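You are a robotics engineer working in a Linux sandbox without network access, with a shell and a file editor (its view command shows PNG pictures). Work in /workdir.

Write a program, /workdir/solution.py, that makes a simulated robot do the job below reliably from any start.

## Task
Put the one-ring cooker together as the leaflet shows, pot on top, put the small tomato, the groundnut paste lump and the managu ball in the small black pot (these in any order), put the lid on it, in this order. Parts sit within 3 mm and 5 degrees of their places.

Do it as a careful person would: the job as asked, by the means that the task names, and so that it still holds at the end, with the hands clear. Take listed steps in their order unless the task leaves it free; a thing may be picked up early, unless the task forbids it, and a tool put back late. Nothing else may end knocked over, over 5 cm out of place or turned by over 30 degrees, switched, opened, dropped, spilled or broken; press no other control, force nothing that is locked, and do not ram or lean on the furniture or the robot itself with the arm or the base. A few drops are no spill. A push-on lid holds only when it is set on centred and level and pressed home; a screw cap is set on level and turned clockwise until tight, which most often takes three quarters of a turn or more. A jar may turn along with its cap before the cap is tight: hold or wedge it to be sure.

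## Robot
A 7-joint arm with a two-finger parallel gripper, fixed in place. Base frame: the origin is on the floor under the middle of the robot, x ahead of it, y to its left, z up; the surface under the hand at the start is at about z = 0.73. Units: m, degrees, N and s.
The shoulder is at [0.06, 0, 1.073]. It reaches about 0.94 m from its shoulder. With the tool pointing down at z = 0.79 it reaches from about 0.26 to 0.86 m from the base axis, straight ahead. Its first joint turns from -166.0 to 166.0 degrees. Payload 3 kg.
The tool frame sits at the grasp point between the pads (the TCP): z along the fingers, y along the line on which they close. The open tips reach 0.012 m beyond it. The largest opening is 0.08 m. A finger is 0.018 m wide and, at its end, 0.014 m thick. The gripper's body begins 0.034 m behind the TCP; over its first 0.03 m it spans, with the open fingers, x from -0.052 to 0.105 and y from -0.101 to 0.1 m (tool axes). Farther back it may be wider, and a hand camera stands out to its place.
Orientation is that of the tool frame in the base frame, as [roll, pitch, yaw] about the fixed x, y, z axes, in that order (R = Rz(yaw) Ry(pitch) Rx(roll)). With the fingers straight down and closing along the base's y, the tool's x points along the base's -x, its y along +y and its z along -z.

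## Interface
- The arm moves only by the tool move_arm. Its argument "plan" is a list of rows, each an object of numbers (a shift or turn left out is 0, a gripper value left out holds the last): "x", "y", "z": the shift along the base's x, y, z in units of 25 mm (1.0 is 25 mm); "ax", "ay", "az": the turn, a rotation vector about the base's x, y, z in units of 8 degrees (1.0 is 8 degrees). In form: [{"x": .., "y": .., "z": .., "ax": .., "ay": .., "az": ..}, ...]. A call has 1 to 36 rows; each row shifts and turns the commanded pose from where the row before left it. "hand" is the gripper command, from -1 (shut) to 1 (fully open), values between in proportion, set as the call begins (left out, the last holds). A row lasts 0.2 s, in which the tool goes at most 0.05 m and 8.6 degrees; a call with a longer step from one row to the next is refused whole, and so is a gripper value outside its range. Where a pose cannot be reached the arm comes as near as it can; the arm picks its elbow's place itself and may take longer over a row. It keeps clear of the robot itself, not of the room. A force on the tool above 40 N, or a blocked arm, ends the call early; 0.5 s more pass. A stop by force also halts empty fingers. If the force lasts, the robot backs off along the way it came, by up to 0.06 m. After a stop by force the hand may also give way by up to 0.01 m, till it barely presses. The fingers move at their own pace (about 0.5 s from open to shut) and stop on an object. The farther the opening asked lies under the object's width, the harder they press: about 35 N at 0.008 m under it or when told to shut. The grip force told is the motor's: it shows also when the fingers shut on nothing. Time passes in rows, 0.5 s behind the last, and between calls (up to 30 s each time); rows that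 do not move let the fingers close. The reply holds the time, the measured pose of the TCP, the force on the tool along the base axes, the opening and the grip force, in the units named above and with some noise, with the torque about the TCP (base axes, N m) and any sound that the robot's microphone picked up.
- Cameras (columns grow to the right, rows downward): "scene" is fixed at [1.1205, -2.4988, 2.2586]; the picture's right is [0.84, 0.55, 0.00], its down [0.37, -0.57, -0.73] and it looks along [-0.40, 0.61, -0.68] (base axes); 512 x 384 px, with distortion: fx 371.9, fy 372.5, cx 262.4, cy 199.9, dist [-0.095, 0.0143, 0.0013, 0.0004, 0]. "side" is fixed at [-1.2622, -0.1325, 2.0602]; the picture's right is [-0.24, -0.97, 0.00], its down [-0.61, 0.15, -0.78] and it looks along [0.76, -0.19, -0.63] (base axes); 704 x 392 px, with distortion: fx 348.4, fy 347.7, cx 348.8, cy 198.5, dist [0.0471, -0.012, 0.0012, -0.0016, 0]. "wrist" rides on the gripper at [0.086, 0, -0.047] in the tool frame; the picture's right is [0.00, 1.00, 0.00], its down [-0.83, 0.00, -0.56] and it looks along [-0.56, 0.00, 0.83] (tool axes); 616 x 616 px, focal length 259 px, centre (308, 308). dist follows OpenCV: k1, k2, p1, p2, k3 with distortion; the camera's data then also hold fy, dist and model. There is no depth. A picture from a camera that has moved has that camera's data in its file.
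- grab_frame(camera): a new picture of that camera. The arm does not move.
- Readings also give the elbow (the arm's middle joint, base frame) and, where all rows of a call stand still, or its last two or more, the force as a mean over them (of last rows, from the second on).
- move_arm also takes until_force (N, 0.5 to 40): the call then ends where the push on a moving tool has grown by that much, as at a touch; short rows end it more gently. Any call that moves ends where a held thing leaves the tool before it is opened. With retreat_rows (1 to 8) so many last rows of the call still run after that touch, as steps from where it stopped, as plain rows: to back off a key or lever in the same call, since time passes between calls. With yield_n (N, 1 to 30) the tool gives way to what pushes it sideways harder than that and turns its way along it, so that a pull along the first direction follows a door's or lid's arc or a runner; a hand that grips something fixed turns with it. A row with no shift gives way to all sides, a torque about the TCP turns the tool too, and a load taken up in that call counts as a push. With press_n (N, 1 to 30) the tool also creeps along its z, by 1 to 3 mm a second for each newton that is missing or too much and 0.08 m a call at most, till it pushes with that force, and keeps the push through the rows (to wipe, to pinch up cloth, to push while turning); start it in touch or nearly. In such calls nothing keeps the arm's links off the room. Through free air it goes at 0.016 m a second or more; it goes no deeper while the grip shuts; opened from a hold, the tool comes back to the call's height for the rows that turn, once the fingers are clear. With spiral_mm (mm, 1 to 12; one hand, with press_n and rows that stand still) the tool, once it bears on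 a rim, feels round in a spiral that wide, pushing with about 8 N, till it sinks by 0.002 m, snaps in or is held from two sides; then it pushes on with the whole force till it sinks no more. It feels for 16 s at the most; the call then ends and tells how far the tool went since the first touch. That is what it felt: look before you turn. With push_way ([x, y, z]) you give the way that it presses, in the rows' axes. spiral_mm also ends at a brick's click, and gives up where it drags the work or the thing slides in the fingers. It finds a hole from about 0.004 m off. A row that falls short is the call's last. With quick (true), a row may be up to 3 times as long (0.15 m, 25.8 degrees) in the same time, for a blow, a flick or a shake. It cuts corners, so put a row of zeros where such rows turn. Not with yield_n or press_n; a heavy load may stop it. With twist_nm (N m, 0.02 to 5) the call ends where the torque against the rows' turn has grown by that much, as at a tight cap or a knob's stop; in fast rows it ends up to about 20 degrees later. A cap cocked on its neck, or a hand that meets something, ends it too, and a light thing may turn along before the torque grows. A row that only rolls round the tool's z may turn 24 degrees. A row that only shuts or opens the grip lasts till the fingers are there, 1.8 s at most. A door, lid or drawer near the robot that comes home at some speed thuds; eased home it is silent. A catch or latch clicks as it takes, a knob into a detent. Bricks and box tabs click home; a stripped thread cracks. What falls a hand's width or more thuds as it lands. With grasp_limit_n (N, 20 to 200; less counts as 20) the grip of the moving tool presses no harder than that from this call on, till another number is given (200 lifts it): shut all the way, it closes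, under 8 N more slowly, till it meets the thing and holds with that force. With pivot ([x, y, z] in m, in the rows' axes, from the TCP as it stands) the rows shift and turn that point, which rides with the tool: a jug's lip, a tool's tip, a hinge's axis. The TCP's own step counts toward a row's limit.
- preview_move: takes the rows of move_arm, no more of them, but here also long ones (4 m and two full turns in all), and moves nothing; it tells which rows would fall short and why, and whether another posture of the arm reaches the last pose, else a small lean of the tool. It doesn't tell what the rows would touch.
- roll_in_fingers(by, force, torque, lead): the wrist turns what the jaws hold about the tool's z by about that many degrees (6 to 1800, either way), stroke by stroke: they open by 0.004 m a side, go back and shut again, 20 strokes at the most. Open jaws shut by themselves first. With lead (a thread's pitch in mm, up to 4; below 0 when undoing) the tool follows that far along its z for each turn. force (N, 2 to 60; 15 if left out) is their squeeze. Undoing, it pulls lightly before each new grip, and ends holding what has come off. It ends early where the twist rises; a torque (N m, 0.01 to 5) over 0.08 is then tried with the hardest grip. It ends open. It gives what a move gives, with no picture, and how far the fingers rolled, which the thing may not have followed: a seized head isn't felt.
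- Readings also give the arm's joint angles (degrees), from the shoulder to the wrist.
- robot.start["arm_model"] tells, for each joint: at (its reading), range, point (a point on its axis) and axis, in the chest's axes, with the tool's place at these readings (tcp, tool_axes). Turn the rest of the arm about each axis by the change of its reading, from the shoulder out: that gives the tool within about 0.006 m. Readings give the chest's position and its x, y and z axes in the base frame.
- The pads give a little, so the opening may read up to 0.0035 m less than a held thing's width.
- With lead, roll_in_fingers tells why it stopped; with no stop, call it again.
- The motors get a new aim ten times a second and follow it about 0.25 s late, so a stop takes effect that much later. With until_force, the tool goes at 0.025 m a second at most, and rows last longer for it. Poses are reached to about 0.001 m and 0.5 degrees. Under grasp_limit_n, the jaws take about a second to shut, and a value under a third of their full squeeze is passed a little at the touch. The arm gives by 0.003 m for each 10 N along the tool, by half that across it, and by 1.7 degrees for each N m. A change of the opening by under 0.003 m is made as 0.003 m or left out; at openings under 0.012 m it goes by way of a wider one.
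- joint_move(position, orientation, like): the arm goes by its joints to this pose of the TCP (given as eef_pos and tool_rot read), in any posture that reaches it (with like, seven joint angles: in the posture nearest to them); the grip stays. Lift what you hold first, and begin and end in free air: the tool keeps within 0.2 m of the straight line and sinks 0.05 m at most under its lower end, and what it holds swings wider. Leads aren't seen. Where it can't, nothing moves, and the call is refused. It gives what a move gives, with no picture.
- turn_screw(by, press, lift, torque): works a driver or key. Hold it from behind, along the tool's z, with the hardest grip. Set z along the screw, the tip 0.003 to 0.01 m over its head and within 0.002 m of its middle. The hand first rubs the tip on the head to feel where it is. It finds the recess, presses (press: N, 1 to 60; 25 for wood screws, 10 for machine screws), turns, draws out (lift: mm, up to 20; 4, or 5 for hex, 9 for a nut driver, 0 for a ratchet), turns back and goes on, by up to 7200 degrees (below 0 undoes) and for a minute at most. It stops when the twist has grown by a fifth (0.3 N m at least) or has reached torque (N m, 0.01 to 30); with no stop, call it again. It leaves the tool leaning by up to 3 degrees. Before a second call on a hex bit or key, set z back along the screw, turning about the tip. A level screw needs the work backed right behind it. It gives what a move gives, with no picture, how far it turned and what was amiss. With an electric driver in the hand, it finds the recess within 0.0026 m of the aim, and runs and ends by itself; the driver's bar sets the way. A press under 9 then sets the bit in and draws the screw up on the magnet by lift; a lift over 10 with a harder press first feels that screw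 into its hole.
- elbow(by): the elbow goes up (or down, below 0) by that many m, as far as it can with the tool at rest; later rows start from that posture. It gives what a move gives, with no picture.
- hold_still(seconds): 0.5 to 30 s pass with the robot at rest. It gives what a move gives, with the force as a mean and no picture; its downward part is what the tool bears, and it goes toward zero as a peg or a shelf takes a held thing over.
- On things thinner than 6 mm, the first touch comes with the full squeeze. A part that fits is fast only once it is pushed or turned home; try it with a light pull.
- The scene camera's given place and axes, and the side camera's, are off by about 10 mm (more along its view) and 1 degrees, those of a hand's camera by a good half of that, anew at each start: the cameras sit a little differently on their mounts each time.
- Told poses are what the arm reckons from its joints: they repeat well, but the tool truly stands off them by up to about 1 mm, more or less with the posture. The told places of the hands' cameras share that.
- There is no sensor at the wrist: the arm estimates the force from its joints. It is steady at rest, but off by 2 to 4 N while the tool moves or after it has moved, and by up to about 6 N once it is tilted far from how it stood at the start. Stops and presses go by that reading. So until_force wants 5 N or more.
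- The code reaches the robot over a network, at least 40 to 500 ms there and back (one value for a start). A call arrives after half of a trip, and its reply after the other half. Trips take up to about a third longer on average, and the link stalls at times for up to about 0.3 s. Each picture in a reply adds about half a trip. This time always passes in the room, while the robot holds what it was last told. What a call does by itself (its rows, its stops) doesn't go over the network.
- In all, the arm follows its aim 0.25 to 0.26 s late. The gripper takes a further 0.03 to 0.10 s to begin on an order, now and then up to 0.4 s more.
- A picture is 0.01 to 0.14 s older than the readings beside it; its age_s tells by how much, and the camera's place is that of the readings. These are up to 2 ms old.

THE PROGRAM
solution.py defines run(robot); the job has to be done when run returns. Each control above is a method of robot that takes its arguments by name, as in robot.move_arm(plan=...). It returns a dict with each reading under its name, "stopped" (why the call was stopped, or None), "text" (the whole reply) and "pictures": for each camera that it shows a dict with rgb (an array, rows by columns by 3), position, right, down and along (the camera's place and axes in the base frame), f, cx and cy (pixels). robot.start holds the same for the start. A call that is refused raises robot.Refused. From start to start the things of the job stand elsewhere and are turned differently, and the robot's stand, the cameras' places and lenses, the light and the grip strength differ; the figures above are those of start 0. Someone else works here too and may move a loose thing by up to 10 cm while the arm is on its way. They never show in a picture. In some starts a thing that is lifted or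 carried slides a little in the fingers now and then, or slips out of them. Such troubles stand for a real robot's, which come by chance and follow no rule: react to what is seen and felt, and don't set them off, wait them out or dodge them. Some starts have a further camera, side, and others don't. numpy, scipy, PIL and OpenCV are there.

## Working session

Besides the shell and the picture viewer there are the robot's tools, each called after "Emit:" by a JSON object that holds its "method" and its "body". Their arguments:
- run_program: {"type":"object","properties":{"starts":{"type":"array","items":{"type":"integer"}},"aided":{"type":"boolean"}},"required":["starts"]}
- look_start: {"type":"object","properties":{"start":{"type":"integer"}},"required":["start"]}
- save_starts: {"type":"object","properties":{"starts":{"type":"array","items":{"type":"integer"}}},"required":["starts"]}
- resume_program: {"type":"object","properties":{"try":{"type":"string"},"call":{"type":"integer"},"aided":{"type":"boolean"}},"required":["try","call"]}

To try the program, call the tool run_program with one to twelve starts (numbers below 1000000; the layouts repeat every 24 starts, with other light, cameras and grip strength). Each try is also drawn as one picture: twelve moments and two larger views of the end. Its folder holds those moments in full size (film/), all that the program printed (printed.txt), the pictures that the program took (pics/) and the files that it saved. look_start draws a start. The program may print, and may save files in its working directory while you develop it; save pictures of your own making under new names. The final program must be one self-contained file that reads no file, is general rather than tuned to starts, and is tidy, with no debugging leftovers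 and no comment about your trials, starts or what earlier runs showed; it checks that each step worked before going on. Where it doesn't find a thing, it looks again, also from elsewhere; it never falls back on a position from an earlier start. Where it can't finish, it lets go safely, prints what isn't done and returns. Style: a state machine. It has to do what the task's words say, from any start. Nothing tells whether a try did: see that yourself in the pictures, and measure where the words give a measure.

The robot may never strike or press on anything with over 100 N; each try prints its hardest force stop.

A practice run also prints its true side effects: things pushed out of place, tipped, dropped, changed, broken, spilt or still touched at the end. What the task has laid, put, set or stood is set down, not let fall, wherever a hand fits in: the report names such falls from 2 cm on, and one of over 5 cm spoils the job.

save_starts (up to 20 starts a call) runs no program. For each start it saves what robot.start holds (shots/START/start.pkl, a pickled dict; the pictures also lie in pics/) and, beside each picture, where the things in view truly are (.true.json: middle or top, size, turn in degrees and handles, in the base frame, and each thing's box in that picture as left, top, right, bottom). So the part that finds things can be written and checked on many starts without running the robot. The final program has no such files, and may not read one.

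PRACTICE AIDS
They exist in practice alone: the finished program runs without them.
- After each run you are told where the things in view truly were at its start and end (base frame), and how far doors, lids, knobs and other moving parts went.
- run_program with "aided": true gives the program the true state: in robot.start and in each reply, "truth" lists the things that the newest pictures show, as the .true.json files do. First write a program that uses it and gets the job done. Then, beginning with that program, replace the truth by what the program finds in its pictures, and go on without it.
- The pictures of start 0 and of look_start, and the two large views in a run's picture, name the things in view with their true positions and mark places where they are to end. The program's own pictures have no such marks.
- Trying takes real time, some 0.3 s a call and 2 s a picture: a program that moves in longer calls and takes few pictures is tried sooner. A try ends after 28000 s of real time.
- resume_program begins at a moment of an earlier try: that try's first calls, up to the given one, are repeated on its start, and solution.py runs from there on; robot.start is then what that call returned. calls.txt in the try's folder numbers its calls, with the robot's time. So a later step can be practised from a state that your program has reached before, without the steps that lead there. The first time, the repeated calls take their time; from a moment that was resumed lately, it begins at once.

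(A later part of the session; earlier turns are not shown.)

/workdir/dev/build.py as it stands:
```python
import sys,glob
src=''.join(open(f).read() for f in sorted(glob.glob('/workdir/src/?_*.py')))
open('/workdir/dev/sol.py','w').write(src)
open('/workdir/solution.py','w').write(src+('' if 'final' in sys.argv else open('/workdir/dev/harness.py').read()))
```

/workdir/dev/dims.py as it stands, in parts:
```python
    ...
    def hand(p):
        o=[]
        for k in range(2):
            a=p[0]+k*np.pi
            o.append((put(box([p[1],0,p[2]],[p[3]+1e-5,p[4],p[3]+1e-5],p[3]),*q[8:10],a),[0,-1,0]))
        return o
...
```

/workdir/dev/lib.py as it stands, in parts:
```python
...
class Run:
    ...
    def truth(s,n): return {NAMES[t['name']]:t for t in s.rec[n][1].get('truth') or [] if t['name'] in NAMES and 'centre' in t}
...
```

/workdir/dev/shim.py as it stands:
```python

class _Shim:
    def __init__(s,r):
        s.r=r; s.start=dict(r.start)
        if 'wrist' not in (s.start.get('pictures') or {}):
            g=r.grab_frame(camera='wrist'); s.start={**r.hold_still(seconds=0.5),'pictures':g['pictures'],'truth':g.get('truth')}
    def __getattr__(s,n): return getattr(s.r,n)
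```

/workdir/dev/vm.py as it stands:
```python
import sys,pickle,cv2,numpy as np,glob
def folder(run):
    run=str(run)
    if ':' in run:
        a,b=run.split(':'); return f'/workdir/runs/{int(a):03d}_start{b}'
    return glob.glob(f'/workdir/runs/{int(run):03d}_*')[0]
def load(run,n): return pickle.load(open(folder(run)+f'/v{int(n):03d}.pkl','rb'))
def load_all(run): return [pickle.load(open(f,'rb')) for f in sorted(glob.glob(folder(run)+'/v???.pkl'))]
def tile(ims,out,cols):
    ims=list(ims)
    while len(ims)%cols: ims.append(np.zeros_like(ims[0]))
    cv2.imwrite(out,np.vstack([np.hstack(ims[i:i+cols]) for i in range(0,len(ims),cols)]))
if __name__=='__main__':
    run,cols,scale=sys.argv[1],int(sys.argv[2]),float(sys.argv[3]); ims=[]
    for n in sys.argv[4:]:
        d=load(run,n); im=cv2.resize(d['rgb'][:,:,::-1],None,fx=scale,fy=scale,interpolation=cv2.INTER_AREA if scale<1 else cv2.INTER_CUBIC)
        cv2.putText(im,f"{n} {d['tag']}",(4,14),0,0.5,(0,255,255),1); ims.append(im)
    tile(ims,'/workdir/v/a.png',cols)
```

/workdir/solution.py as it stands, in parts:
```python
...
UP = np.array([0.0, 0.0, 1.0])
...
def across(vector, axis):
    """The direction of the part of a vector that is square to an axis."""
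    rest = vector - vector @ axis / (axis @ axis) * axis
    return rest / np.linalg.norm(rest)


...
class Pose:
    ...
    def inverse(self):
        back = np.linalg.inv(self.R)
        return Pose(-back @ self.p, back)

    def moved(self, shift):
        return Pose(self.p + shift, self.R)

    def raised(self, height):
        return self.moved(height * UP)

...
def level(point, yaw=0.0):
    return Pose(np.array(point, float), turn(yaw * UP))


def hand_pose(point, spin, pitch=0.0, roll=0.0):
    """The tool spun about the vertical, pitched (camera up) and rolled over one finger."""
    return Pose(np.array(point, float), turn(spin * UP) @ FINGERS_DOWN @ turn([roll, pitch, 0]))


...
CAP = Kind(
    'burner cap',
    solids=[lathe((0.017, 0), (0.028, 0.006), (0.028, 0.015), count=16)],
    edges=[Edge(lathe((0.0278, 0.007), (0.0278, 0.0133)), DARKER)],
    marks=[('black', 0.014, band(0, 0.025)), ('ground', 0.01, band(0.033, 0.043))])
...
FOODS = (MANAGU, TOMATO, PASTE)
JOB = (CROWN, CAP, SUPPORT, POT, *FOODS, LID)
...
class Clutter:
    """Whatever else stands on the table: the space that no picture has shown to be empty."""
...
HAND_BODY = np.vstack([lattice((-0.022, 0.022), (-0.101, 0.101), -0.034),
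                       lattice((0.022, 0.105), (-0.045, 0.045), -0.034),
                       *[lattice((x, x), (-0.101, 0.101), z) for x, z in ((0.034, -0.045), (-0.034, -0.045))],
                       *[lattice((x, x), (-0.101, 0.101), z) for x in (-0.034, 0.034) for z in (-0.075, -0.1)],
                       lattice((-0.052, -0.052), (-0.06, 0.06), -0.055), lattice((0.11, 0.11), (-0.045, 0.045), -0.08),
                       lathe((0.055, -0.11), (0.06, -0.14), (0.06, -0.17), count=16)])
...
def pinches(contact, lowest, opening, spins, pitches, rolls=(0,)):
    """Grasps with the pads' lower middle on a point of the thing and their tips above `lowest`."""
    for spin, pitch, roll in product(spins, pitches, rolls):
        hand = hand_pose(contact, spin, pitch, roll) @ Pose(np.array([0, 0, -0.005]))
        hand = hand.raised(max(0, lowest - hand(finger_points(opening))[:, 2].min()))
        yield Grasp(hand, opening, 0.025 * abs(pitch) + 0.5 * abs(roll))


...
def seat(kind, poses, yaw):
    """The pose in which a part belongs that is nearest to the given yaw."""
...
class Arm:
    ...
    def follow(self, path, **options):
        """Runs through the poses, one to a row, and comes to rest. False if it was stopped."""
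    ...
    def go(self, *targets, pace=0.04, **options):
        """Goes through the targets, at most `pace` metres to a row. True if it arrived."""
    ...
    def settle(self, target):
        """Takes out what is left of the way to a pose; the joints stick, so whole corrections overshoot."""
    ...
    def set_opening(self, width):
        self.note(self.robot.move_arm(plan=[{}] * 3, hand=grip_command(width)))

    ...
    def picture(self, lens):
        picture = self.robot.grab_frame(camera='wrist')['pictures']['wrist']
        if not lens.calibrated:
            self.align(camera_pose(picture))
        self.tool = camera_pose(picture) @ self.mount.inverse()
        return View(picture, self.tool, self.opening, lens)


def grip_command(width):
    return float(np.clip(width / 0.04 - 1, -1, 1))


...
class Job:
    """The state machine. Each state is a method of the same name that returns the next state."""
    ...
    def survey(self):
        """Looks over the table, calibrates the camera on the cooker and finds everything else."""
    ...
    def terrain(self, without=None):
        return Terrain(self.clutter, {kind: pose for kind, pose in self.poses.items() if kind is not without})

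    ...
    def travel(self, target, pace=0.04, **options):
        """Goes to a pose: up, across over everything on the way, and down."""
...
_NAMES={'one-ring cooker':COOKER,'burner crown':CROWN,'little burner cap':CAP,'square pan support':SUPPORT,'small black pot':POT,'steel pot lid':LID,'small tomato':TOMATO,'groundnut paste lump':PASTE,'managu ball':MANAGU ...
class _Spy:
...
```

View /workdir/v/a.png

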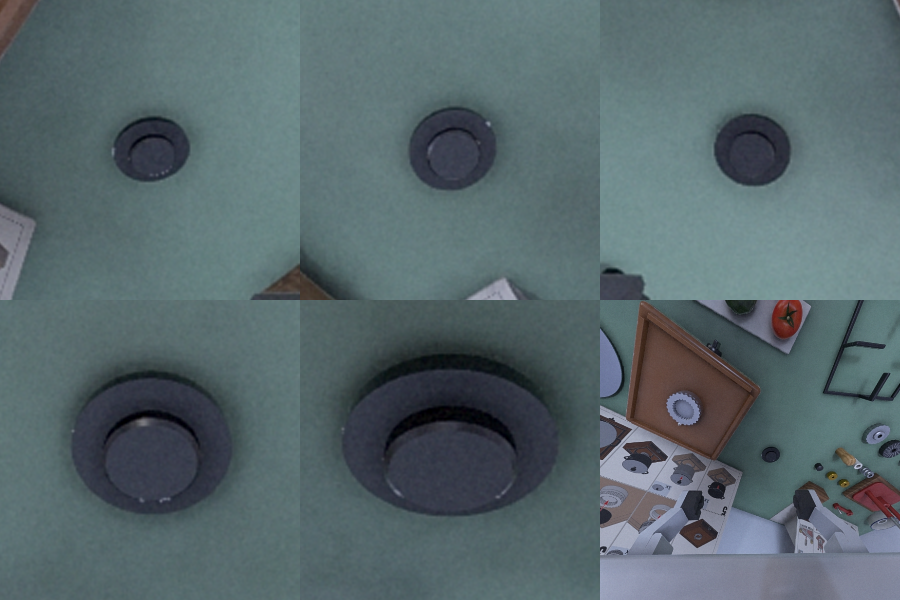

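```bash
cd /workdir/dev && cat > resume.py <<'EOF'
"""resume.py RUN ndone probe.py : solution.py = src + harness + embedded survey + probe"""
import sys,zlib,base64,subprocess
from vm import folder
subprocess.run(['python3','/workdir/dev/build.py'])
blob=base64.b64encode(zlib.compress(open(folder(sys.argv[1])+'/survey.pkl','rb').read())).decode()
open('/workdir/solution.py','a').write(open('/workdir/dev/shim.py').read()+f'''
import zlib,base64
def resumed(robot):
    spy=_Spy(_Shim(robot)); j=Job(spy); K={{k.name:k for k in _NAMES.values()}}
    raw=zlib.decompress(base64.b64decode({blob!r})); open('survey.pkl','wb').write(raw)
    mp,mR,table,bias,P,bits,seen,centre=pickle.loads(raw)
    j.lens.mount=Pose(mp,mR); j.lens.table=table; j.lens.calibrated=True
    j.poses={{K[k]:Pose(*v) for k,v in P.items()}}; j.clutter=Clutter(centre)
    j.clutter.filled=np.unpackbits(bits)[:j.clutter.filled.size].reshape(j.clutter.filled.shape)>0; j.clutter.seen=seen
    for k in JOB[:{sys.argv[2]}]:
        if k not in FOODS: j.poses[k]=seat(k,j.poses,0)
        j.done.append(k)
    j.kind=JOB[{sys.argv[2]}]
    return j
def run(robot):
    out=sys.stdout; sys.stdout=open('log.txt','w',buffering=1); j=resumed(robot)
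    def say(*a): print(*a,file=out); print('>>',*a)
    try: probe(j,say)
    except Exception: traceback.print_exc(file=out)
    pickle.dump(j.arm.robot.rec,open('rec.pkl','wb')); sys.stdout=out
def tru(j,k):
    j.arm.picture(j.lens); t=j.arm.robot.truth.get(k)
    return (t['centre'],t['tilt']) if k in j.arm.robot.fresh else None
'''+open(sys.argv[3]).read())
EOF
cat > p_flip.py <<'EOF'
def probe(j,say):
    a=j.arm; j.poses[CAP]=level([0.7784,0.3221,0.73]); c=np.array([0.7784,0.3221,0.734])
    w=[*pinches(c,0.7315,0.072,[170],[50])][0]
    j.travel(w.hand.raised(0.04),hand=grip_command(0.072))
    say(a.go(w.hand,pace=0.003,until_force=8),a.settle(w.hand))
    a.follow([a.tool],hand=-1.0,grasp_limit_n=20); a.follow([a.tool]*2)
    say(a.opening,a.squeeze); grip=a.tool.inverse()(c)
    a.go(a.tool.raised(0.02),pace=0.005); a.go(a.tool.raised(0.1)); say(tru(j,CAP))
    te=j.terrain(CAP); opts=[]
    for sp in range(0,360,10):
        for d in ((0,0),(-0.03,0),(-0.06,0),(-0.06,-0.03)):
            h=hand_pose((0,0,0),sp,-31); h=h.moved(np.r_[c[:2]+d,0.73+0.0285]-h(grip)); opts.append((te.cost(h.raised(0.012),0.07),sp,d,h))
    cost,sp,d,h=min(opts,key=lambda o:o[0]); say(cost,sp,d,h.p,h(HAND_BODY)[:,2].min())
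    a.go(h.raised(0.1)); say(tru(j,CAP)); a.go(h.raised(0.012))
    a.go(h.raised(-0.004),pace=0.001,until_force=5); say(a.stopped,a.tool.p,tru(j,CAP))
    back=-across(a.tool.R[:,0],UP); press={'press_n':8,'push_way':[0,0,-1]}
    a.follow([a.tool]*2,**press)
    for i in range(3):
        a.go(a.tool.moved(-0.005*back),pace=0.002,**press); say(a.tool.p,a.opening,tru(j,CAP))
    a.set_opening(0.072); a.go(a.tool.raised(0.08),pace=0.01); say(tru(j,CAP))
EOF
python3 resume.py 27:116 1 p_flip.py
```

```text
(no output)
```

Emit:
{"method": "resume_program", "body": {"try": "027_start116", "call": 59, "aided": true}}

```text
start 116: the program ran to its end; ended at 175 s after 25 calls; force stops 0; side effects: none; picture: runs/056_start116/film.png
truly, at the start (base frame, m): burner crown middle [0.687, 0.291, 0.74], turned 147.0 degrees; little burner cap middle [0.793, 0.352, 0.737], turned 59.0 degrees; square pan support middle [0.463, 0.347, 0.753], turned 118.0 degrees; small black pot middle [0.553, -0.189, 0.769], turned -53.0 degrees; small tomato middle [0.542, 0.158, 0.757], turned 30.0 degrees; pot top [0.553, -0.189, 0.734], turned -53.0 degrees; groundnut paste lump middle [0.57, 0.001, 0.755], turned -80.0 degrees; managu ball middle [0.556, 0.081, 0.758], turned -80.0 degrees; steel pot lid middle [0.796, -0.149, 0.75], turned -94.0 degrees; prep board middle [0.556, 0.08, 0.734], turned -80.0 degrees
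truly, at the end (base frame, m): burner crown middle [0.75, 0.08, 0.802], turned 150.0 degrees; little burner cap middle [0.724, 0.327, 0.737], turned 12.0 degrees; square pan support middle [0.463, 0.347, 0.753], turned 118.0 degrees; small black pot middle [0.553, -0.189, 0.769], turned -53.0 degrees; small tomato middle [0.542, 0.158, 0.757], turned 30.0 degrees; pot top [0.553, -0.189, 0.734], turned -53.0 degrees; groundnut paste lump middle [0.57, 0.001, 0.755], turned -80.0 degrees; managu ball middle [0.556, 0.081, 0.758], turned -80.0 degrees; steel pot lid middle [0.796, -0.149, 0.75], turned -94.0 degrees; spindle cap middle [0.73, 0.482, 0.74], turned -90.0 degrees; crank grip middle [0.655, 0.49, 0.758], turned -90.0 degrees; mill thumb nut middle [0.73, 0.547, 0.739], turned -90.0 degrees; mill spindle middle [0.83, 0.555, 0.829], turned -90.0 degrees; one-ring cooker middle [0.748, 0.08, 0.769], turned -90.0 degrees; spindle holder middle [0.83, 0.555, 0.752], turned -90.0 degrees; spacer collar middle [0.655, 0.555, 0.745], turned -90.0 degrees
True True
0.0548 19.4
([0.78, 0.322, 0.858], 180)
0.0 0 (0, 0) [0.76689459 0.32253339 0.76381051] 0.7388751980807812
([0.776, 0.324, 0.857], 99)
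True [0.76595071 0.32276169 0.7634    ] ([0.774, 0.323, 0.758], 99)
[0.76205071 0.32316169 0.7632    ] 0.0548 ([0.771, 0.323, 0.758], 91)
[0.75685071 0.32316169 0.7627    ] 0.0548 ([0.765, 0.323, 0.758], 81)
[0.75095071 0.32336169 0.7608    ] 0.0548 ([0.76, 0.324, 0.756], 67)
([0.724, 0.327, 0.737], 0)
```

```bash
cd /workdir; wc -l src/*.py; cat src/a_geometry.py src/b_models.py
```

```text
  128 src/a_geometry.py
  129 src/b_models.py
  328 src/c_vision.py
  292 src/d_plan.py
   88 src/e_arm.py
  540 src/f_job.py
 1505 total
"""Builds the one-ring cooker as its leaflet shows, fills the pot and puts the lid on.

Things are found in the wrist camera's pictures by their colours, and measured by fitting the
outlines of simple models. A state machine takes them one by one: locate, plan, approach, grasp,
carry, set down, verify. Units: m, N and degrees.
"""
from collections import Counter
from dataclasses import dataclass, field
from enum import Enum, auto
from functools import cached_property
from itertools import product

import cv2
import numpy as np
from scipy.spatial import ConvexHull
from scipy.spatial.transform import Rotation

TABLE = 0.73
SHOULDER = np.array([0.06, 0.0, 1.073])
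CAMERA = np.array([0.0858, 0.0, -0.047])
UP = np.array([0.0, 0.0, 1.0])
FINGERS_DOWN = np.diag([-1.0, 1.0, -1.0])


# ------------------------------------------------------------------ geometry

def unit(angle):
    return np.array([np.cos(np.radians(angle)), np.sin(np.radians(angle)), 0.0])


def wrap(angle, period=360.0):
    return (angle + period / 2) % period - period / 2


def turn(vector):
    return Rotation.from_rotvec(vector, degrees=True).as_matrix()


def across(vector, axis):
    """The direction of the part of a vector that is square to an axis."""
    rest = vector - vector @ axis / (axis @ axis) * axis
    return rest / np.linalg.norm(rest)


def azimuth(point):
    return np.degrees(np.arctan2(point[1] - SHOULDER[1], point[0] - SHOULDER[0]))


def polar(angle, radius, z):
    return np.array([*(SHOULDER + radius * unit(angle))[:2], z])


def gap(a, b):
    return np.linalg.norm(a[:2] - b[:2])


@dataclass
class Pose:
    p: np.ndarray
    R: np.ndarray = field(default_factory=lambda: np.eye(3))

    def __matmul__(self, other):
        return Pose(self(other.p), self.R @ other.R)

    def __call__(self, points):
        return np.asarray(points) @ self.R.T + self.p

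    def inverse(self):
        back = np.linalg.inv(self.R)
        return Pose(-back @ self.p, back)

    def moved(self, shift):
        return Pose(self.p + shift, self.R)

    def raised(self, height):
        return self.moved(height * UP)

    def angle_to(self, other):
        return np.degrees(Rotation.from_matrix(other.R @ self.R.T).magnitude())

    @property
    def yaw(self):
        return np.degrees(np.arctan2(self.R[1, 0] - self.R[0, 1], self.R[0, 0] + self.R[1, 1]))

    @property
    def tilt(self):
        return np.degrees(np.arccos(np.clip(self.R[2, 2], -1, 1)))


def level(point, yaw=0.0):
    return Pose(np.array(point, float), turn(yaw * UP))


def hand_pose(point, spin, pitch=0.0, roll=0.0):
    """The tool spun about the vertical, pitched (camera up) and rolled over one finger."""
    return Pose(np.array(point, float), turn(spin * UP) @ FINGERS_DOWN @ turn([roll, pitch, 0]))


def ring(radius, z, count=48):
    angles = np.arange(count) * 2 * np.pi / count
    return np.c_[radius * np.cos(angles), radius * np.sin(angles), np.full(count, z)]


def lathe(*profile, count=48):
    return np.vstack([ring(radius, z, count) for radius, z in profile])


def box(xs, ys, zs, rounding=0.0):
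    corners = np.array(list(product(xs, ys, zs)), float)
    if not rounding:
        return corners
    signs = np.sign(corners - corners.mean(0))
    ways = np.array([w for w in product((0, 0.5, 1), repeat=3) if max(w) == 1])
    ways /= np.linalg.norm(ways, axis=1, keepdims=True)
    return (corners[:, None] + signs[:, None] * rounding * (ways - 1)).reshape(-1, 3)


def ball(width, height):
    """A ball that has sagged a little: its lower half is fuller than its upper."""
    angles = np.radians(np.arange(-75, 76, 15))
    power = np.where(angles < 0, 0.6, 1)
    rise = np.sign(angles) * abs(np.sin(angles)) ** power
    return lathe(*zip(width / 2 * np.cos(angles) ** power, height / 2 * (1 + rise)), count=24)


def around(count, *clouds):
    return [cloud @ turn(360 / count * k * UP).T for k in range(count) for cloud in clouds]


# ------------------------------------------------------------------ what the things look like

# Colours beside the table's, as log(G/R), log(B/G), log(G): mean and spread.
PAINTS = {
    'table': ((-0.01, 0.01, 0.0), (0.04, 0.04, 0.35)),
    'steel': ((-0.17, 0.22, 0.1), (0.035, 0.045, 0.3)),
    'black': ((-0.12, 0.25, -1.15), (0.08, 0.13, 0.4)),
    'brown': ((-0.54, -0.13, -0.5), (0.08, 0.11, 0.3)),
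    'white': ((-0.20, 0.11, 0.3), (0.035, 0.04, 0.3)),
    'red': ((-1.05, -0.23, -0.7), (0.22, 0.15, 0.3)),
    'leaf': ((-0.04, -0.12, -0.6), (0.06, 0.09, 0.25)),
    'tan': ((-0.38, -0.07, 0.08), (0.04, 0.05, 0.25)),
}

# Weights of R, G and B under which the inside of an outline is brighter than its outside.
BLUER, DULLER, DARKER, REDDER = (0, 0, 1), (0, 0, -1), (-1, -1, 0), (1, -1, 0)


def band(inner, outer):
    return lambda x, y: (np.hypot(x, y) >= inner) & (np.hypot(x, y) <= outer)


def frame(inner, outer):
    return lambda x, y: np.abs(np.maximum(abs(x), abs(y)) - (inner + outer) / 2) <= (outer - inner) / 2


def bars(start, end, half_width, both=False):
    def along_x(x, y):
        return (abs(x) >= start) & (abs(x) <= end) & (abs(y) <= half_width)
    return lambda x, y: along_x(x, y) | (both & along_x(y, x))


@dataclass
class Edge:
    """A convex point cloud whose outline, moved out by `swell`, shows in a picture up to the height `below`."""
    cloud: np.ndarray
    contrast: tuple
    swell: float = 0.0
    below: float = 1.0


def holds(cloud, other):
    middle = (other.min(0) + other.max(0)) / 2
    return bool(np.all((middle > cloud.min(0) - 0.002) & (middle < cloud.max(0) + 0.002)))


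class Kind:
    """A thing's model, with its origin in the middle of its foot.

    solids: convex point clouds that make up its body.
    edges: the outlines by which it is measured; it strays from them by about `roughness`.
    marks: (paint, height, region) as seen from above; 'ground' is whatever it rests on.
    period: the turn after which it looks the same; 0 for a round thing.
    """

    def __init__(self, name, solids, edges, marks, period=0, roughness=0.0003):
        self.name, self.solids, self.edges, self.marks = name, solids, edges, marks
        self.period, self.roughness = period, roughness
        self.points = np.vstack(solids)
        self.height = self.points[:, 2].max()
        self.radius = np.hypot(*self.points[:, :2].T).max()
        self.faces = [np.unique(ConvexHull(s).equations.round(6), axis=0) for s in solids]
        self.apart = [[not (holds(s, e.cloud) or holds(e.cloud, s)) for s in solids] for e in edges]


def food(name, paint, contrast, width, height, roughness):
    marks = [(paint, 0.7 * height, band(0, 0.018)), ('ground', 0.5 * height, band(0.033, 0.042))]
    return Kind(name, [ball(width, height)], [Edge(ball(width, height), contrast)], marks, roughness=roughness)


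BOARD, DECK, RING_TOP = 0.008, 0.058, 0.070
POT_RIM, POT_MOUTH, POT_HEIGHT, POT_FLOOR = 0.0773, 0.075, 0.078, 0.004
POT_HANDLE = ([(0.083, -0.0219, 0.066), (0.095, -0.0213, 0.0664)], [(0.103, -0.011, 0.0669), (0.103, 0.011, 0.0669)],
              [(0.095, 0.0213, 0.0664), (0.083, 0.0219, 0.066)])
LEAFLET_SLOPE = 2.2
LID_KNOB = lathe((0.0155, 0.031), (0.0155, 0.039))

COOKER = Kind(
    'cooker',
    solids=[box((-0.105, 0.105), (-0.105, 0.105), (0, DECK)),
            *around(4, box((0.083, 0.097), (-0.097, 0.097), (DECK, 0.064))),
            box((-0.135, -0.105), (-0.02, 0.02), (0.008, 0.048)),
            lathe((0.029, DECK), (0.029, RING_TOP), count=16),
            box((0.036, 0.044), (-0.004, 0.004), (DECK, 0.079))],
    edges=[Edge(np.vstack([box((-0.105, 0.105), (-0.105, 0.105), (0.008, DECK), rounding=0.009),
                           *around(4, box((0.09, 0.097), (-0.085, 0.085), (0.06, 0.0635)))]), REDDER),
           Edge(ring(0.0292, RING_TOP), BLUER)],
    marks=[('brown', DECK, frame(0.088, 0.102)), ('ground', 0.03, frame(0.125, 0.145))], period=90)
CROWN = Kind(
    'burner crown',
    solids=[lathe((0.02, 0), (0.029, 0.008), (0.029, 0.021), count=16)],
    edges=[Edge(ring(0.0283, 0.021), BLUER), Edge(ring(0.0185, 0.021), DULLER)],
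    marks=[('steel', 0.021, band(0, 0.027)), ('ground', 0.015, band(0.034, 0.044))], roughness=0.0009)
CAP = Kind(
    'burner cap',
    solids=[lathe((0.017, 0), (0.028, 0.006), (0.028, 0.015), count=16)],
    edges=[Edge(lathe((0.0278, 0.007), (0.0278, 0.0133)), DARKER)],
    marks=[('black', 0.014, band(0, 0.025)), ('ground', 0.01, band(0.033, 0.043))])
SUPPORT = Kind(
    'pan support',
    solids=around(4, box((0.079, 0.085), (-0.085, 0.085), (0, 0.006)),
                  box((0.034, 0.085), (-0.003, 0.003), (0.034, 0.046)),
                  box((0.079, 0.085), (-0.003, 0.003), (0.006, 0.034))),
    edges=[Edge(bar, DARKER) for bar in around(4, box((0.0785, 0.0848), (-0.085, 0.085), (0.0003, 0.006), 0.001),
                                               box((0.035, 0.0845), (-0.0025, 0.0025), (0.0345, 0.0455), 0.001))],
    marks=[('black', 0.004, frame(0.079, 0.085)), ('black', 0.042, bars(0.038, 0.08, 0.003, both=True)),
           ('ground', 0.004, frame(0.05, 0.07))], period=90)
POT = Kind(
    'pot',
    solids=[lathe((0.075, 0), (0.079, POT_HEIGHT), count=24),
            *around(2, box((0.078, 0.107), (-0.026, 0.026), (0.06, 0.072)))],
    edges=[Edge(ring(0.0755, 0.0776, 96), DULLER),
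           Edge(lathe((0.0716, 0.0005), (0.0746, 0.008), (0.08, POT_HEIGHT)), DARKER, below=0.066),
           *[Edge(wire, DARKER, swell=0.0042) for wire in around(2, *POT_HANDLE)]],
    marks=[('black', POT_HEIGHT, band(0, 0.072)), ('ground', POT_HEIGHT, band(0.085, 0.097)),
           ('black', 0.068, bars(0.099, 0.107, 0.02))], period=180)
LID = Kind(
    'lid',
    solids=[lathe((0.072, 0), (0.081, 0.007), (0.081, 0.01), (0.016, 0.022), count=24), LID_KNOB[::3]],
    edges=[Edge(ring(0.0812, 0.0088), BLUER), Edge(LID_KNOB, DARKER)],
    marks=[('steel', 0.012, band(0.045, 0.076)), ('black', 0.039, band(0, 0.012)),
           ('ground', 0.009, band(0.086, 0.098))])
TOMATO = food('tomato', 'red', REDDER, 0.049, 0.039, 0.001)
PASTE = food('groundnut paste', 'tan', (1, 0, -1), 0.048, 0.0335, 0.0012)
MANAGU = food('managu ball', 'leaf', (0, 0.6, -1), 0.051, 0.0365, 0.0016)
FOODS = (MANAGU, TOMATO, PASTE)
JOB = (CROWN, CAP, SUPPORT, POT, *FOODS, LID)
```

```bash
cd /workdir; cat src/c_vision.py
```

```text
# ------------------------------------------------------------------ pictures

def fingers(opening):
    """The two fingers as point clouds in the tool frame."""
    y = opening / 2
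    one = np.vstack([box((-0.009, 0.009), (y, y + 0.012), (-0.01, 0.011)),
                     box((-0.011, 0.011), (y + 0.004, y + 0.026), (-0.04, -0.034))])
    return [one, one * [1, -1, 1]]


def camera_pose(picture):
    u, _, v = np.linalg.svd(np.array([picture[k] for k in ('right', 'down', 'along')]).T)
    return Pose(np.array(picture['position'], float), u @ v)


class Lens:
    """What all pictures share: the camera's true pose in its told frame, and the table's colour."""

    def __init__(self):
        self.mount = Pose(np.zeros(3))
        self.calibrated = False
        self.table = None


class View:
    """One picture of the wrist camera."""

    def __init__(self, picture, tool, opening, lens):
        self.told = camera_pose(picture)
        self.tool, self.opening, self.lens, self.f = tool, opening, lens, picture['f']
        self.centre = np.array([picture['cx'], picture['cy']]) - 0.5
        self.rgb = np.asarray(picture['rgb'], np.float32)
        self.mask_hand()

    @property
    def camera(self):
        return self.told @ self.lens.mount

    def project(self, points):
        q = self.camera.inverse()(points)
        return np.where(q[..., 2:] > 0.01, q[..., :2] / np.maximum(q[..., 2:], 0.01) * self.f + self.centre, -1e4)

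    def mask_hand(self):
        hand = np.zeros(self.rgb.shape[:2], np.uint8)
        for part in (*fingers(self.opening), box((-0.03, 0.022), (-0.1, 0.1), (-0.036, -0.035))):
            cv2.fillConvexPoly(hand, cv2.convexHull(np.int32(self.project(self.tool(part)))), 1)
        size = 11 if self.lens.calibrated else 55
        self.clear = 1 - np.float32(cv2.dilate(hand, np.ones((size, size), np.uint8)))

    @cached_property
    def colour(self):
        r, g, b = cv2.split(np.log(cv2.GaussianBlur(self.rgb, (0, 0), 0.7) + 4))
        return np.dstack([g - r, b - g, g])

    @cached_property
    def paints(self):
        """For every pixel, how likely each paint is."""
        colour = self.colour - np.float32(self.lens.table)
        odds = {paint: (1 + np.square((colour - np.float32(mean)) / np.float32(spread)).sum(2) / 8) ** -5
                for paint, (mean, spread) in PAINTS.items()}
        total = sum(odds.values()) + 0.004
        return {paint: value / total for paint, value in odds.items()}


def sample(image, pixels, method=cv2.INTER_LINEAR):
    """The image at a grid of pixels; 0 outside it."""
    return cv2.remap(image, np.float32(pixels), None, method)


def hidden(eye, points, pose, faces, margin=0.0015):
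    """Which points a convex solid covers as seen from the eye."""
    into = pose.inverse()
    start = into(eye)
    outside = faces[:, :3] @ start + faces[:, 3] - margin
    rate = (into(points) - start) @ faces[:, :3].T
    when = -outside / np.where(abs(rate) < 1e-9, 1e-9, rate)
    return np.where(rate < 0, when, 0).max(1) < np.where(rate >= 0, when, 1).min(1).clip(max=1)


def through_mouth(eye, points, pot):
    """Which points inside the pot show through its mouth."""
    start, ends = pot.inverse()(eye), pot.inverse()(points)
    crossing = start + (ends - start) * (POT_HEIGHT - start[2]) / (ends[:, 2:] - start[2])
    return np.hypot(*crossing[:, :2].T) < POT_MOUTH - 0.003


def in_pot(pose, pot):
    return gap(pose.p, pot.p) < 0.065 and pot.p[2] - 0.01 < pose.p[2] < pot.p[2] + 0.045


def outline(view, cloud, swell):
    """Points along a convex cloud's outline, with their pixels and outward normals."""
    corners = view.project(cloud)
    if corners.min() <= -1e4:
        return np.zeros((0, 3)), np.zeros((0, 2)), np.zeros((0, 2))
    first = cv2.convexHull(np.float32(corners), returnPoints=False)[:, 0]
    second = np.roll(first, -1)
    sides = corners[second] - corners[first]
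    lengths = np.linalg.norm(sides, axis=1)
    ends = np.cumsum(lengths)
    walk = np.arange(1, ends[-1], np.clip(0.002 * view.f / np.linalg.norm(cloud - view.camera.p, axis=1).min(), 2.5, 6))
    k = np.searchsorted(ends, walk)
    share = ((ends[k] - walk) / lengths[k])[:, None]
    points = cloud[first[k]] * share + cloud[second[k]] * (1 - share)
    outward = np.cross(cloud[second[k]] - cloud[first[k]], points - view.camera.p)
    points += swell * outward / np.linalg.norm(outward, axis=1, keepdims=True)
    return points, view.project(points), sides[k, ::-1] * [1, -1] / lengths[k, None]


def find_edges(view, pixels, normals, contrast, span):
    """How far along each normal, within `span` pixels, the edge lies (nan where there is none)."""
    steps = np.arange(-np.ceil(span) - 2.5, np.ceil(span) + 2.6, 0.5)
    across = pixels[:, None] + steps[None, :, None] * normals[:, None]
    sideways = normals[:, None, ::-1] * [1, -1]
    colours = np.mean([sample(view.rgb, across + k * sideways, cv2.INTER_CUBIC) for k in (-1, 0, 1)], axis=0)
    profile = colours @ np.float32(contrast / np.linalg.norm(contrast))
    drop = (profile[:, :-8] + profile[:, 2:-6] - profile[:, 6:-2] - profile[:, 8:]) / 2
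    before, slope, after = (profile[:, k:k - 8] - profile[:, k + 2:k - 6] for k in (2, 3, 4))
    peaks, steps = (slope >= before) & (slope >= after) & (slope > 2) & (drop > 6), steps[4:-4]
    best = (peaks * np.sqrt(abs(slope)) / (1 + (steps / span) ** 2)).argmax(1)
    a, b, c = (values[np.arange(len(best)), best] for values in (before, slope, after))
    return np.where(peaks.any(1), steps[best] + 0.25 * (a - c) / np.minimum(a - 2 * b + c, -1e-6), np.nan)


def trace(view, kind, poses, reach):
    """Pairs the visible outline of a thing with edges in the picture, up to `reach` away.

    Returns the outline's points, pixel normals, edge offsets and the pixels per metre there.
    """
    pose, eye, found = poses[kind], view.camera.p, [np.zeros((0, 7))]
    for edge, apart in zip(kind.edges, kind.apart):
        points, pixels, normals = outline(view, pose(edge.cloud), edge.swell)
        if not len(points):
            continue
        seen = (sample(view.clear, pixels[None])[0] > 0.99) & (abs(pixels - view.centre) < view.centre - 6).all(1)
        seen &= pose.inverse()(points)[:, 2] < edge.below
        for other, there in poses.items():
            rays = points - eye
            miss = np.linalg.norm(np.cross(rays, there.p - eye), axis=1) / np.linalg.norm(rays, axis=1)
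            for k, faces in enumerate(other.faces):
                near = seen & (miss < np.hypot(other.radius, other.height) + 0.002)
                if near.any() and (other is not kind or apart[k]):
                    inside = other is POT and kind in FOODS and in_pot(pose, there)
                    seen[near] = through_mouth(eye, points[near], there) if inside else ~hidden(eye, points[near], there, faces)
        if seen.sum() > 3:
            points, pixels, normals = points[seen], pixels[seen], normals[seen]
            scale = view.f / ((points - eye) @ view.camera.R[:, 2])
            span = np.clip(max(reach, 3 * kind.roughness) * np.median(scale), 1.5, 30)
            offsets = find_edges(view, pixels, normals, edge.contrast, span)
            found.append(np.c_[points, normals, offsets, scale])
    found = np.vstack(found)
    return found[:, :3], found[:, 3:5], found[:, 5], found[:, 6]


NO_TURN = (1e-3, 1e-3, 1e-3)


@dataclass
class Leeway:
    """How far a pose may be off, along and about the axes of `about` (the thing's own if left out)."""
    shifts: tuple = (0.01, 0.01, 1e-5)
    turns: tuple = NO_TURN
    about: Pose = None

    @property
    def stiffness(self):
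        return np.array([*self.shifts, *np.radians(self.turns)]) ** -2.0


def resting(kind):
    return Leeway(turns=(1e-3, 1e-3, 5 if kind.period else 1e-3))


def askew(kind):
    return Leeway((0.01, 0.01, 0.01), (10, 10, 5 if kind.period else 1e-3))


def agreement(views, kind, poses):
    """The share of a thing's visible outline that lies on an edge, and how many points were tried."""
    traces = [trace(view, kind, poses, 0.001) for view in views]
    hits = np.concatenate([abs(offsets) < 2 * np.hypot(0.4, kind.roughness * scale) for _, _, offsets, scale in traces])
    return hits.sum() / max(len(hits), 25), len(hits)


def paint_share(views, kind, pose):
    """How much of the thing's main paint shows where it is taken to be."""
    paint, height, region = kind.marks[0]
    patch = Sheet((0, 0), kind.radius, 0.002).xy.reshape(-1, 2)
    patch = patch[region(*patch.T)]
    points, amount, shown = pose(np.c_[patch, np.full(len(patch), height)]), 0, 1e-6
    for view in views:
        pixels = view.project(points)[None]
        amount += (sample(view.paints[paint], pixels) * sample(view.clear, pixels)).sum()
        shown += sample(view.clear, pixels).sum()
    return amount / shown


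def fit(views, poses, free, reach, calibrate=False):
    """The poses after the things in `free` (kind: leeway) are moved until their outlines lie on the edges.

    `reach` is how far off they may be. With `calibrate`, the camera's mount is fitted as well.
    """
    poses, lens = dict(poses), views[0].lens
    frames = {kind: leeway.about or poses[kind] for kind, leeway in free.items()}
    mount = Leeway((0.01,) * 3, (1,) * 3) if calibrate else Leeway((1e-7,) * 3)
    stiffness = np.concatenate([leeway.stiffness for leeway in (*free.values(), mount)])
    total = np.zeros(len(stiffness))
    for span in (reach, reach, reach / 2, max(reach / 4, 0.001), 0.001, 0.001):
        table = []
        for (n, kind), view in product(enumerate(free), views):
            points, normals, offsets, scale = trace(view, kind, poses, span)
            q = view.camera.inverse()(points)
            slope = np.c_[normals, -(normals * q[:, :2]).sum(1) / q[:, 2]] * scale[:, None]
            pull = slope @ view.camera.R.T @ frames[kind].R
            rows = np.zeros((len(points), len(total)))
            rows[:, 6 * n:6 * n + 6] = np.c_[pull, np.cross(frames[kind].inverse()(points), pull)]
            rows[:, -6:] = -np.c_[slope, np.cross(q, slope)]
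            table.append(np.c_[rows, offsets, np.hypot(0.4, kind.roughness * scale), span * scale / 4])
        table = np.vstack(table)
        table = table[np.isfinite(table[:, -3])]
        rows, (offsets, noise, spread) = table[:, :-3], table[:, -3:].T
        step = np.zeros(len(total))
        for soften in (3, 2, 1, 1, 1):
            misfit = (offsets - rows @ step) / np.maximum(noise, soften * spread)
            weighted = rows.T * 0.2 / (noise * (1 + misfit ** 2)) ** 2
            step = np.linalg.solve(weighted @ rows + np.diag(stiffness), weighted @ offsets - stiffness * total)
        total += step
        changes = [Pose(change[:3], turn(np.degrees(change[3:]))) for change in step.reshape(-1, 6)]
        for kind, change in zip(free, changes):
            poses[kind] = frames[kind] @ change @ frames[kind].inverse() @ poses[kind]
            frames[kind] = frames[kind] @ change
        if calibrate:
            lens.mount = lens.mount @ changes[-1]
    return poses


def best_fit(views, poses, kind, guesses):
    """Fits a thing from each guess (pose, leeway, reach, doubt): the share of its outline and the pose of the best."""
    found = []
    for pose, leeway, reach, doubt in guesses:
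        fitted = fit(views, poses | {kind: pose}, {kind: leeway}, reach)
        if reach > 0.006:
            fitted = fit(views, fitted, {kind: leeway}, 0.003)
        share = agreement(views, kind, fitted)[0]
        found.append((share - doubt, share, fitted[kind]))
    return max(found, key=lambda option: option[0])[1:]


def by_its_teeth(view, crown):
    """The crown's pose, turned about its axis so that its x lies in a gap between two teeth."""
    angles = np.linspace(0, 2 * np.pi, 480, endpoint=False)
    pixels = view.project(crown(ring(0.0283, CROWN.height, len(angles))))[None]
    light = sample(view.rgb[..., 2], pixels)[0]
    ripple = (light - np.roll(light, 10)) * sample(view.clear, pixels)[0]
    teeth = np.degrees(np.angle(ripple @ np.exp(24j * angles))) / 24
    return crown @ level(np.zeros(3), wrap(teeth + 7.5, 15))


class Sheet:
    """A square grid over the table."""

    def __init__(self, centre, half, cell):
        self.cell, self.size = cell, 2 * int(half / cell) + 1
        self.corner = np.array(centre[:2]) - self.size // 2 * cell
        self.xy = self.corner + cell * np.indices((self.size, self.size)).transpose(1, 2, 0)

    def index(self, points):
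        return np.clip(np.rint((points[..., :2] - self.corner) / self.cell).astype(int), 0, self.size - 1)

    def pixels(self, view, z):
        return view.project(np.dstack([self.xy, np.full(self.xy.shape[:2], z)]))

    def painted(self, views, paints, z):
        """How likely one of the paints is at the height z of each cell, and whether the cell was seen."""
        amount = weight = 0
        for view in views:
            pixels = self.pixels(view, z)
            rise = view.camera.p[2] - z
            steepness = rise / np.hypot(np.linalg.norm(self.xy - view.camera.p[:2], axis=2), rise)
            trust = sample(view.clear, pixels) * steepness ** 4 * (steepness > 0.4)
            amount = amount + trust * sample(sum(view.paints[paint] for paint in paints), pixels)
            weight = weight + trust
        return np.float32(amount / np.maximum(weight, 1e-6)), np.float32(weight > 1e-3)


def spot(views, kind, near, within, rest, ground):
    """The places that look most like the thing resting at a height on some ground: [(likeness, pose)]."""
    cell = 0.004 if kind.period else 0.003
    sheet, patch = Sheet(near, within + kind.radius + 0.025, cell), Sheet((0, 0), kind.radius + 0.025, cell)
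    layers = [sheet.painted(views, ground if paint == 'ground' else [paint], rest + z) for paint, z, _ in kind.marks]
    yaws = np.arange(0, kind.period or 1, 4)
    scores = np.ones((len(yaws), sheet.size, sheet.size))
    for score, yaw in zip(scores, yaws):
        x, y = (patch.xy @ turn(yaw * UP)[:2, :2]).transpose(2, 0, 1)
        for (amount, seen), (_, _, region) in zip(layers, kind.marks):
            stencil = np.float32(region(x, y) / region(x, y).sum())
            hit, shown = (cv2.filter2D(a, -1, stencil, borderType=cv2.BORDER_CONSTANT) for a in (amount * seen, seen))
            score *= hit / np.maximum(shown, 0.6)
    best, found = scores.max(0) * (np.linalg.norm(sheet.xy - near[:2], axis=2) < within), []
    for _ in range(3):
        at = np.unravel_index(best.argmax(), best.shape)
        found.append((best[at], level([*sheet.xy[at], rest], yaws[scores[:, at[0], at[1]].argmax()])))
        best[np.linalg.norm(sheet.xy - sheet.xy[at], axis=2) < 0.045] = 0
    return found


def has_bore(views, kind, pose):
    """Whether a disc has a dark hole in its middle, as the mill's burrs have."""
    top, depths = pose([0, 0, kind.height]), []
    patch = Sheet(top, 0.012, 0.001)
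    middle = np.linalg.norm(patch.xy - top[:2], axis=2) < 0.007
    for view in views:
        pixels, ray = patch.pixels(view, top[2]), view.camera.p - top
        if sample(view.clear, pixels).min() > 0.99 and ray[2] > 0.7 * np.linalg.norm(ray):
            light = sample(view.colour[..., 2], pixels)
            depths.append(np.median(light[~middle]) - light[middle].min())
    return bool(depths) and np.median(depths) > 0.3


def table_colour(views):
    """The colour of the table top: what is green beside the hand's grey. None if too little of it shows."""
    colours = np.vstack([view.colour[::4, ::4].reshape(-1, 3) for view in views])
    grey = np.median(np.vstack([view.colour[-40:-10, 100:-100].reshape(-1, 3) for view in views]), axis=0)
    tint = colours - grey
    green = colours[(tint[:, 0] > 0.11) & (tint[:, 1] < 0) & (tint[:, 2] > -1.3)]
    return np.median(green, axis=0) if len(green) > 1500 else None
```

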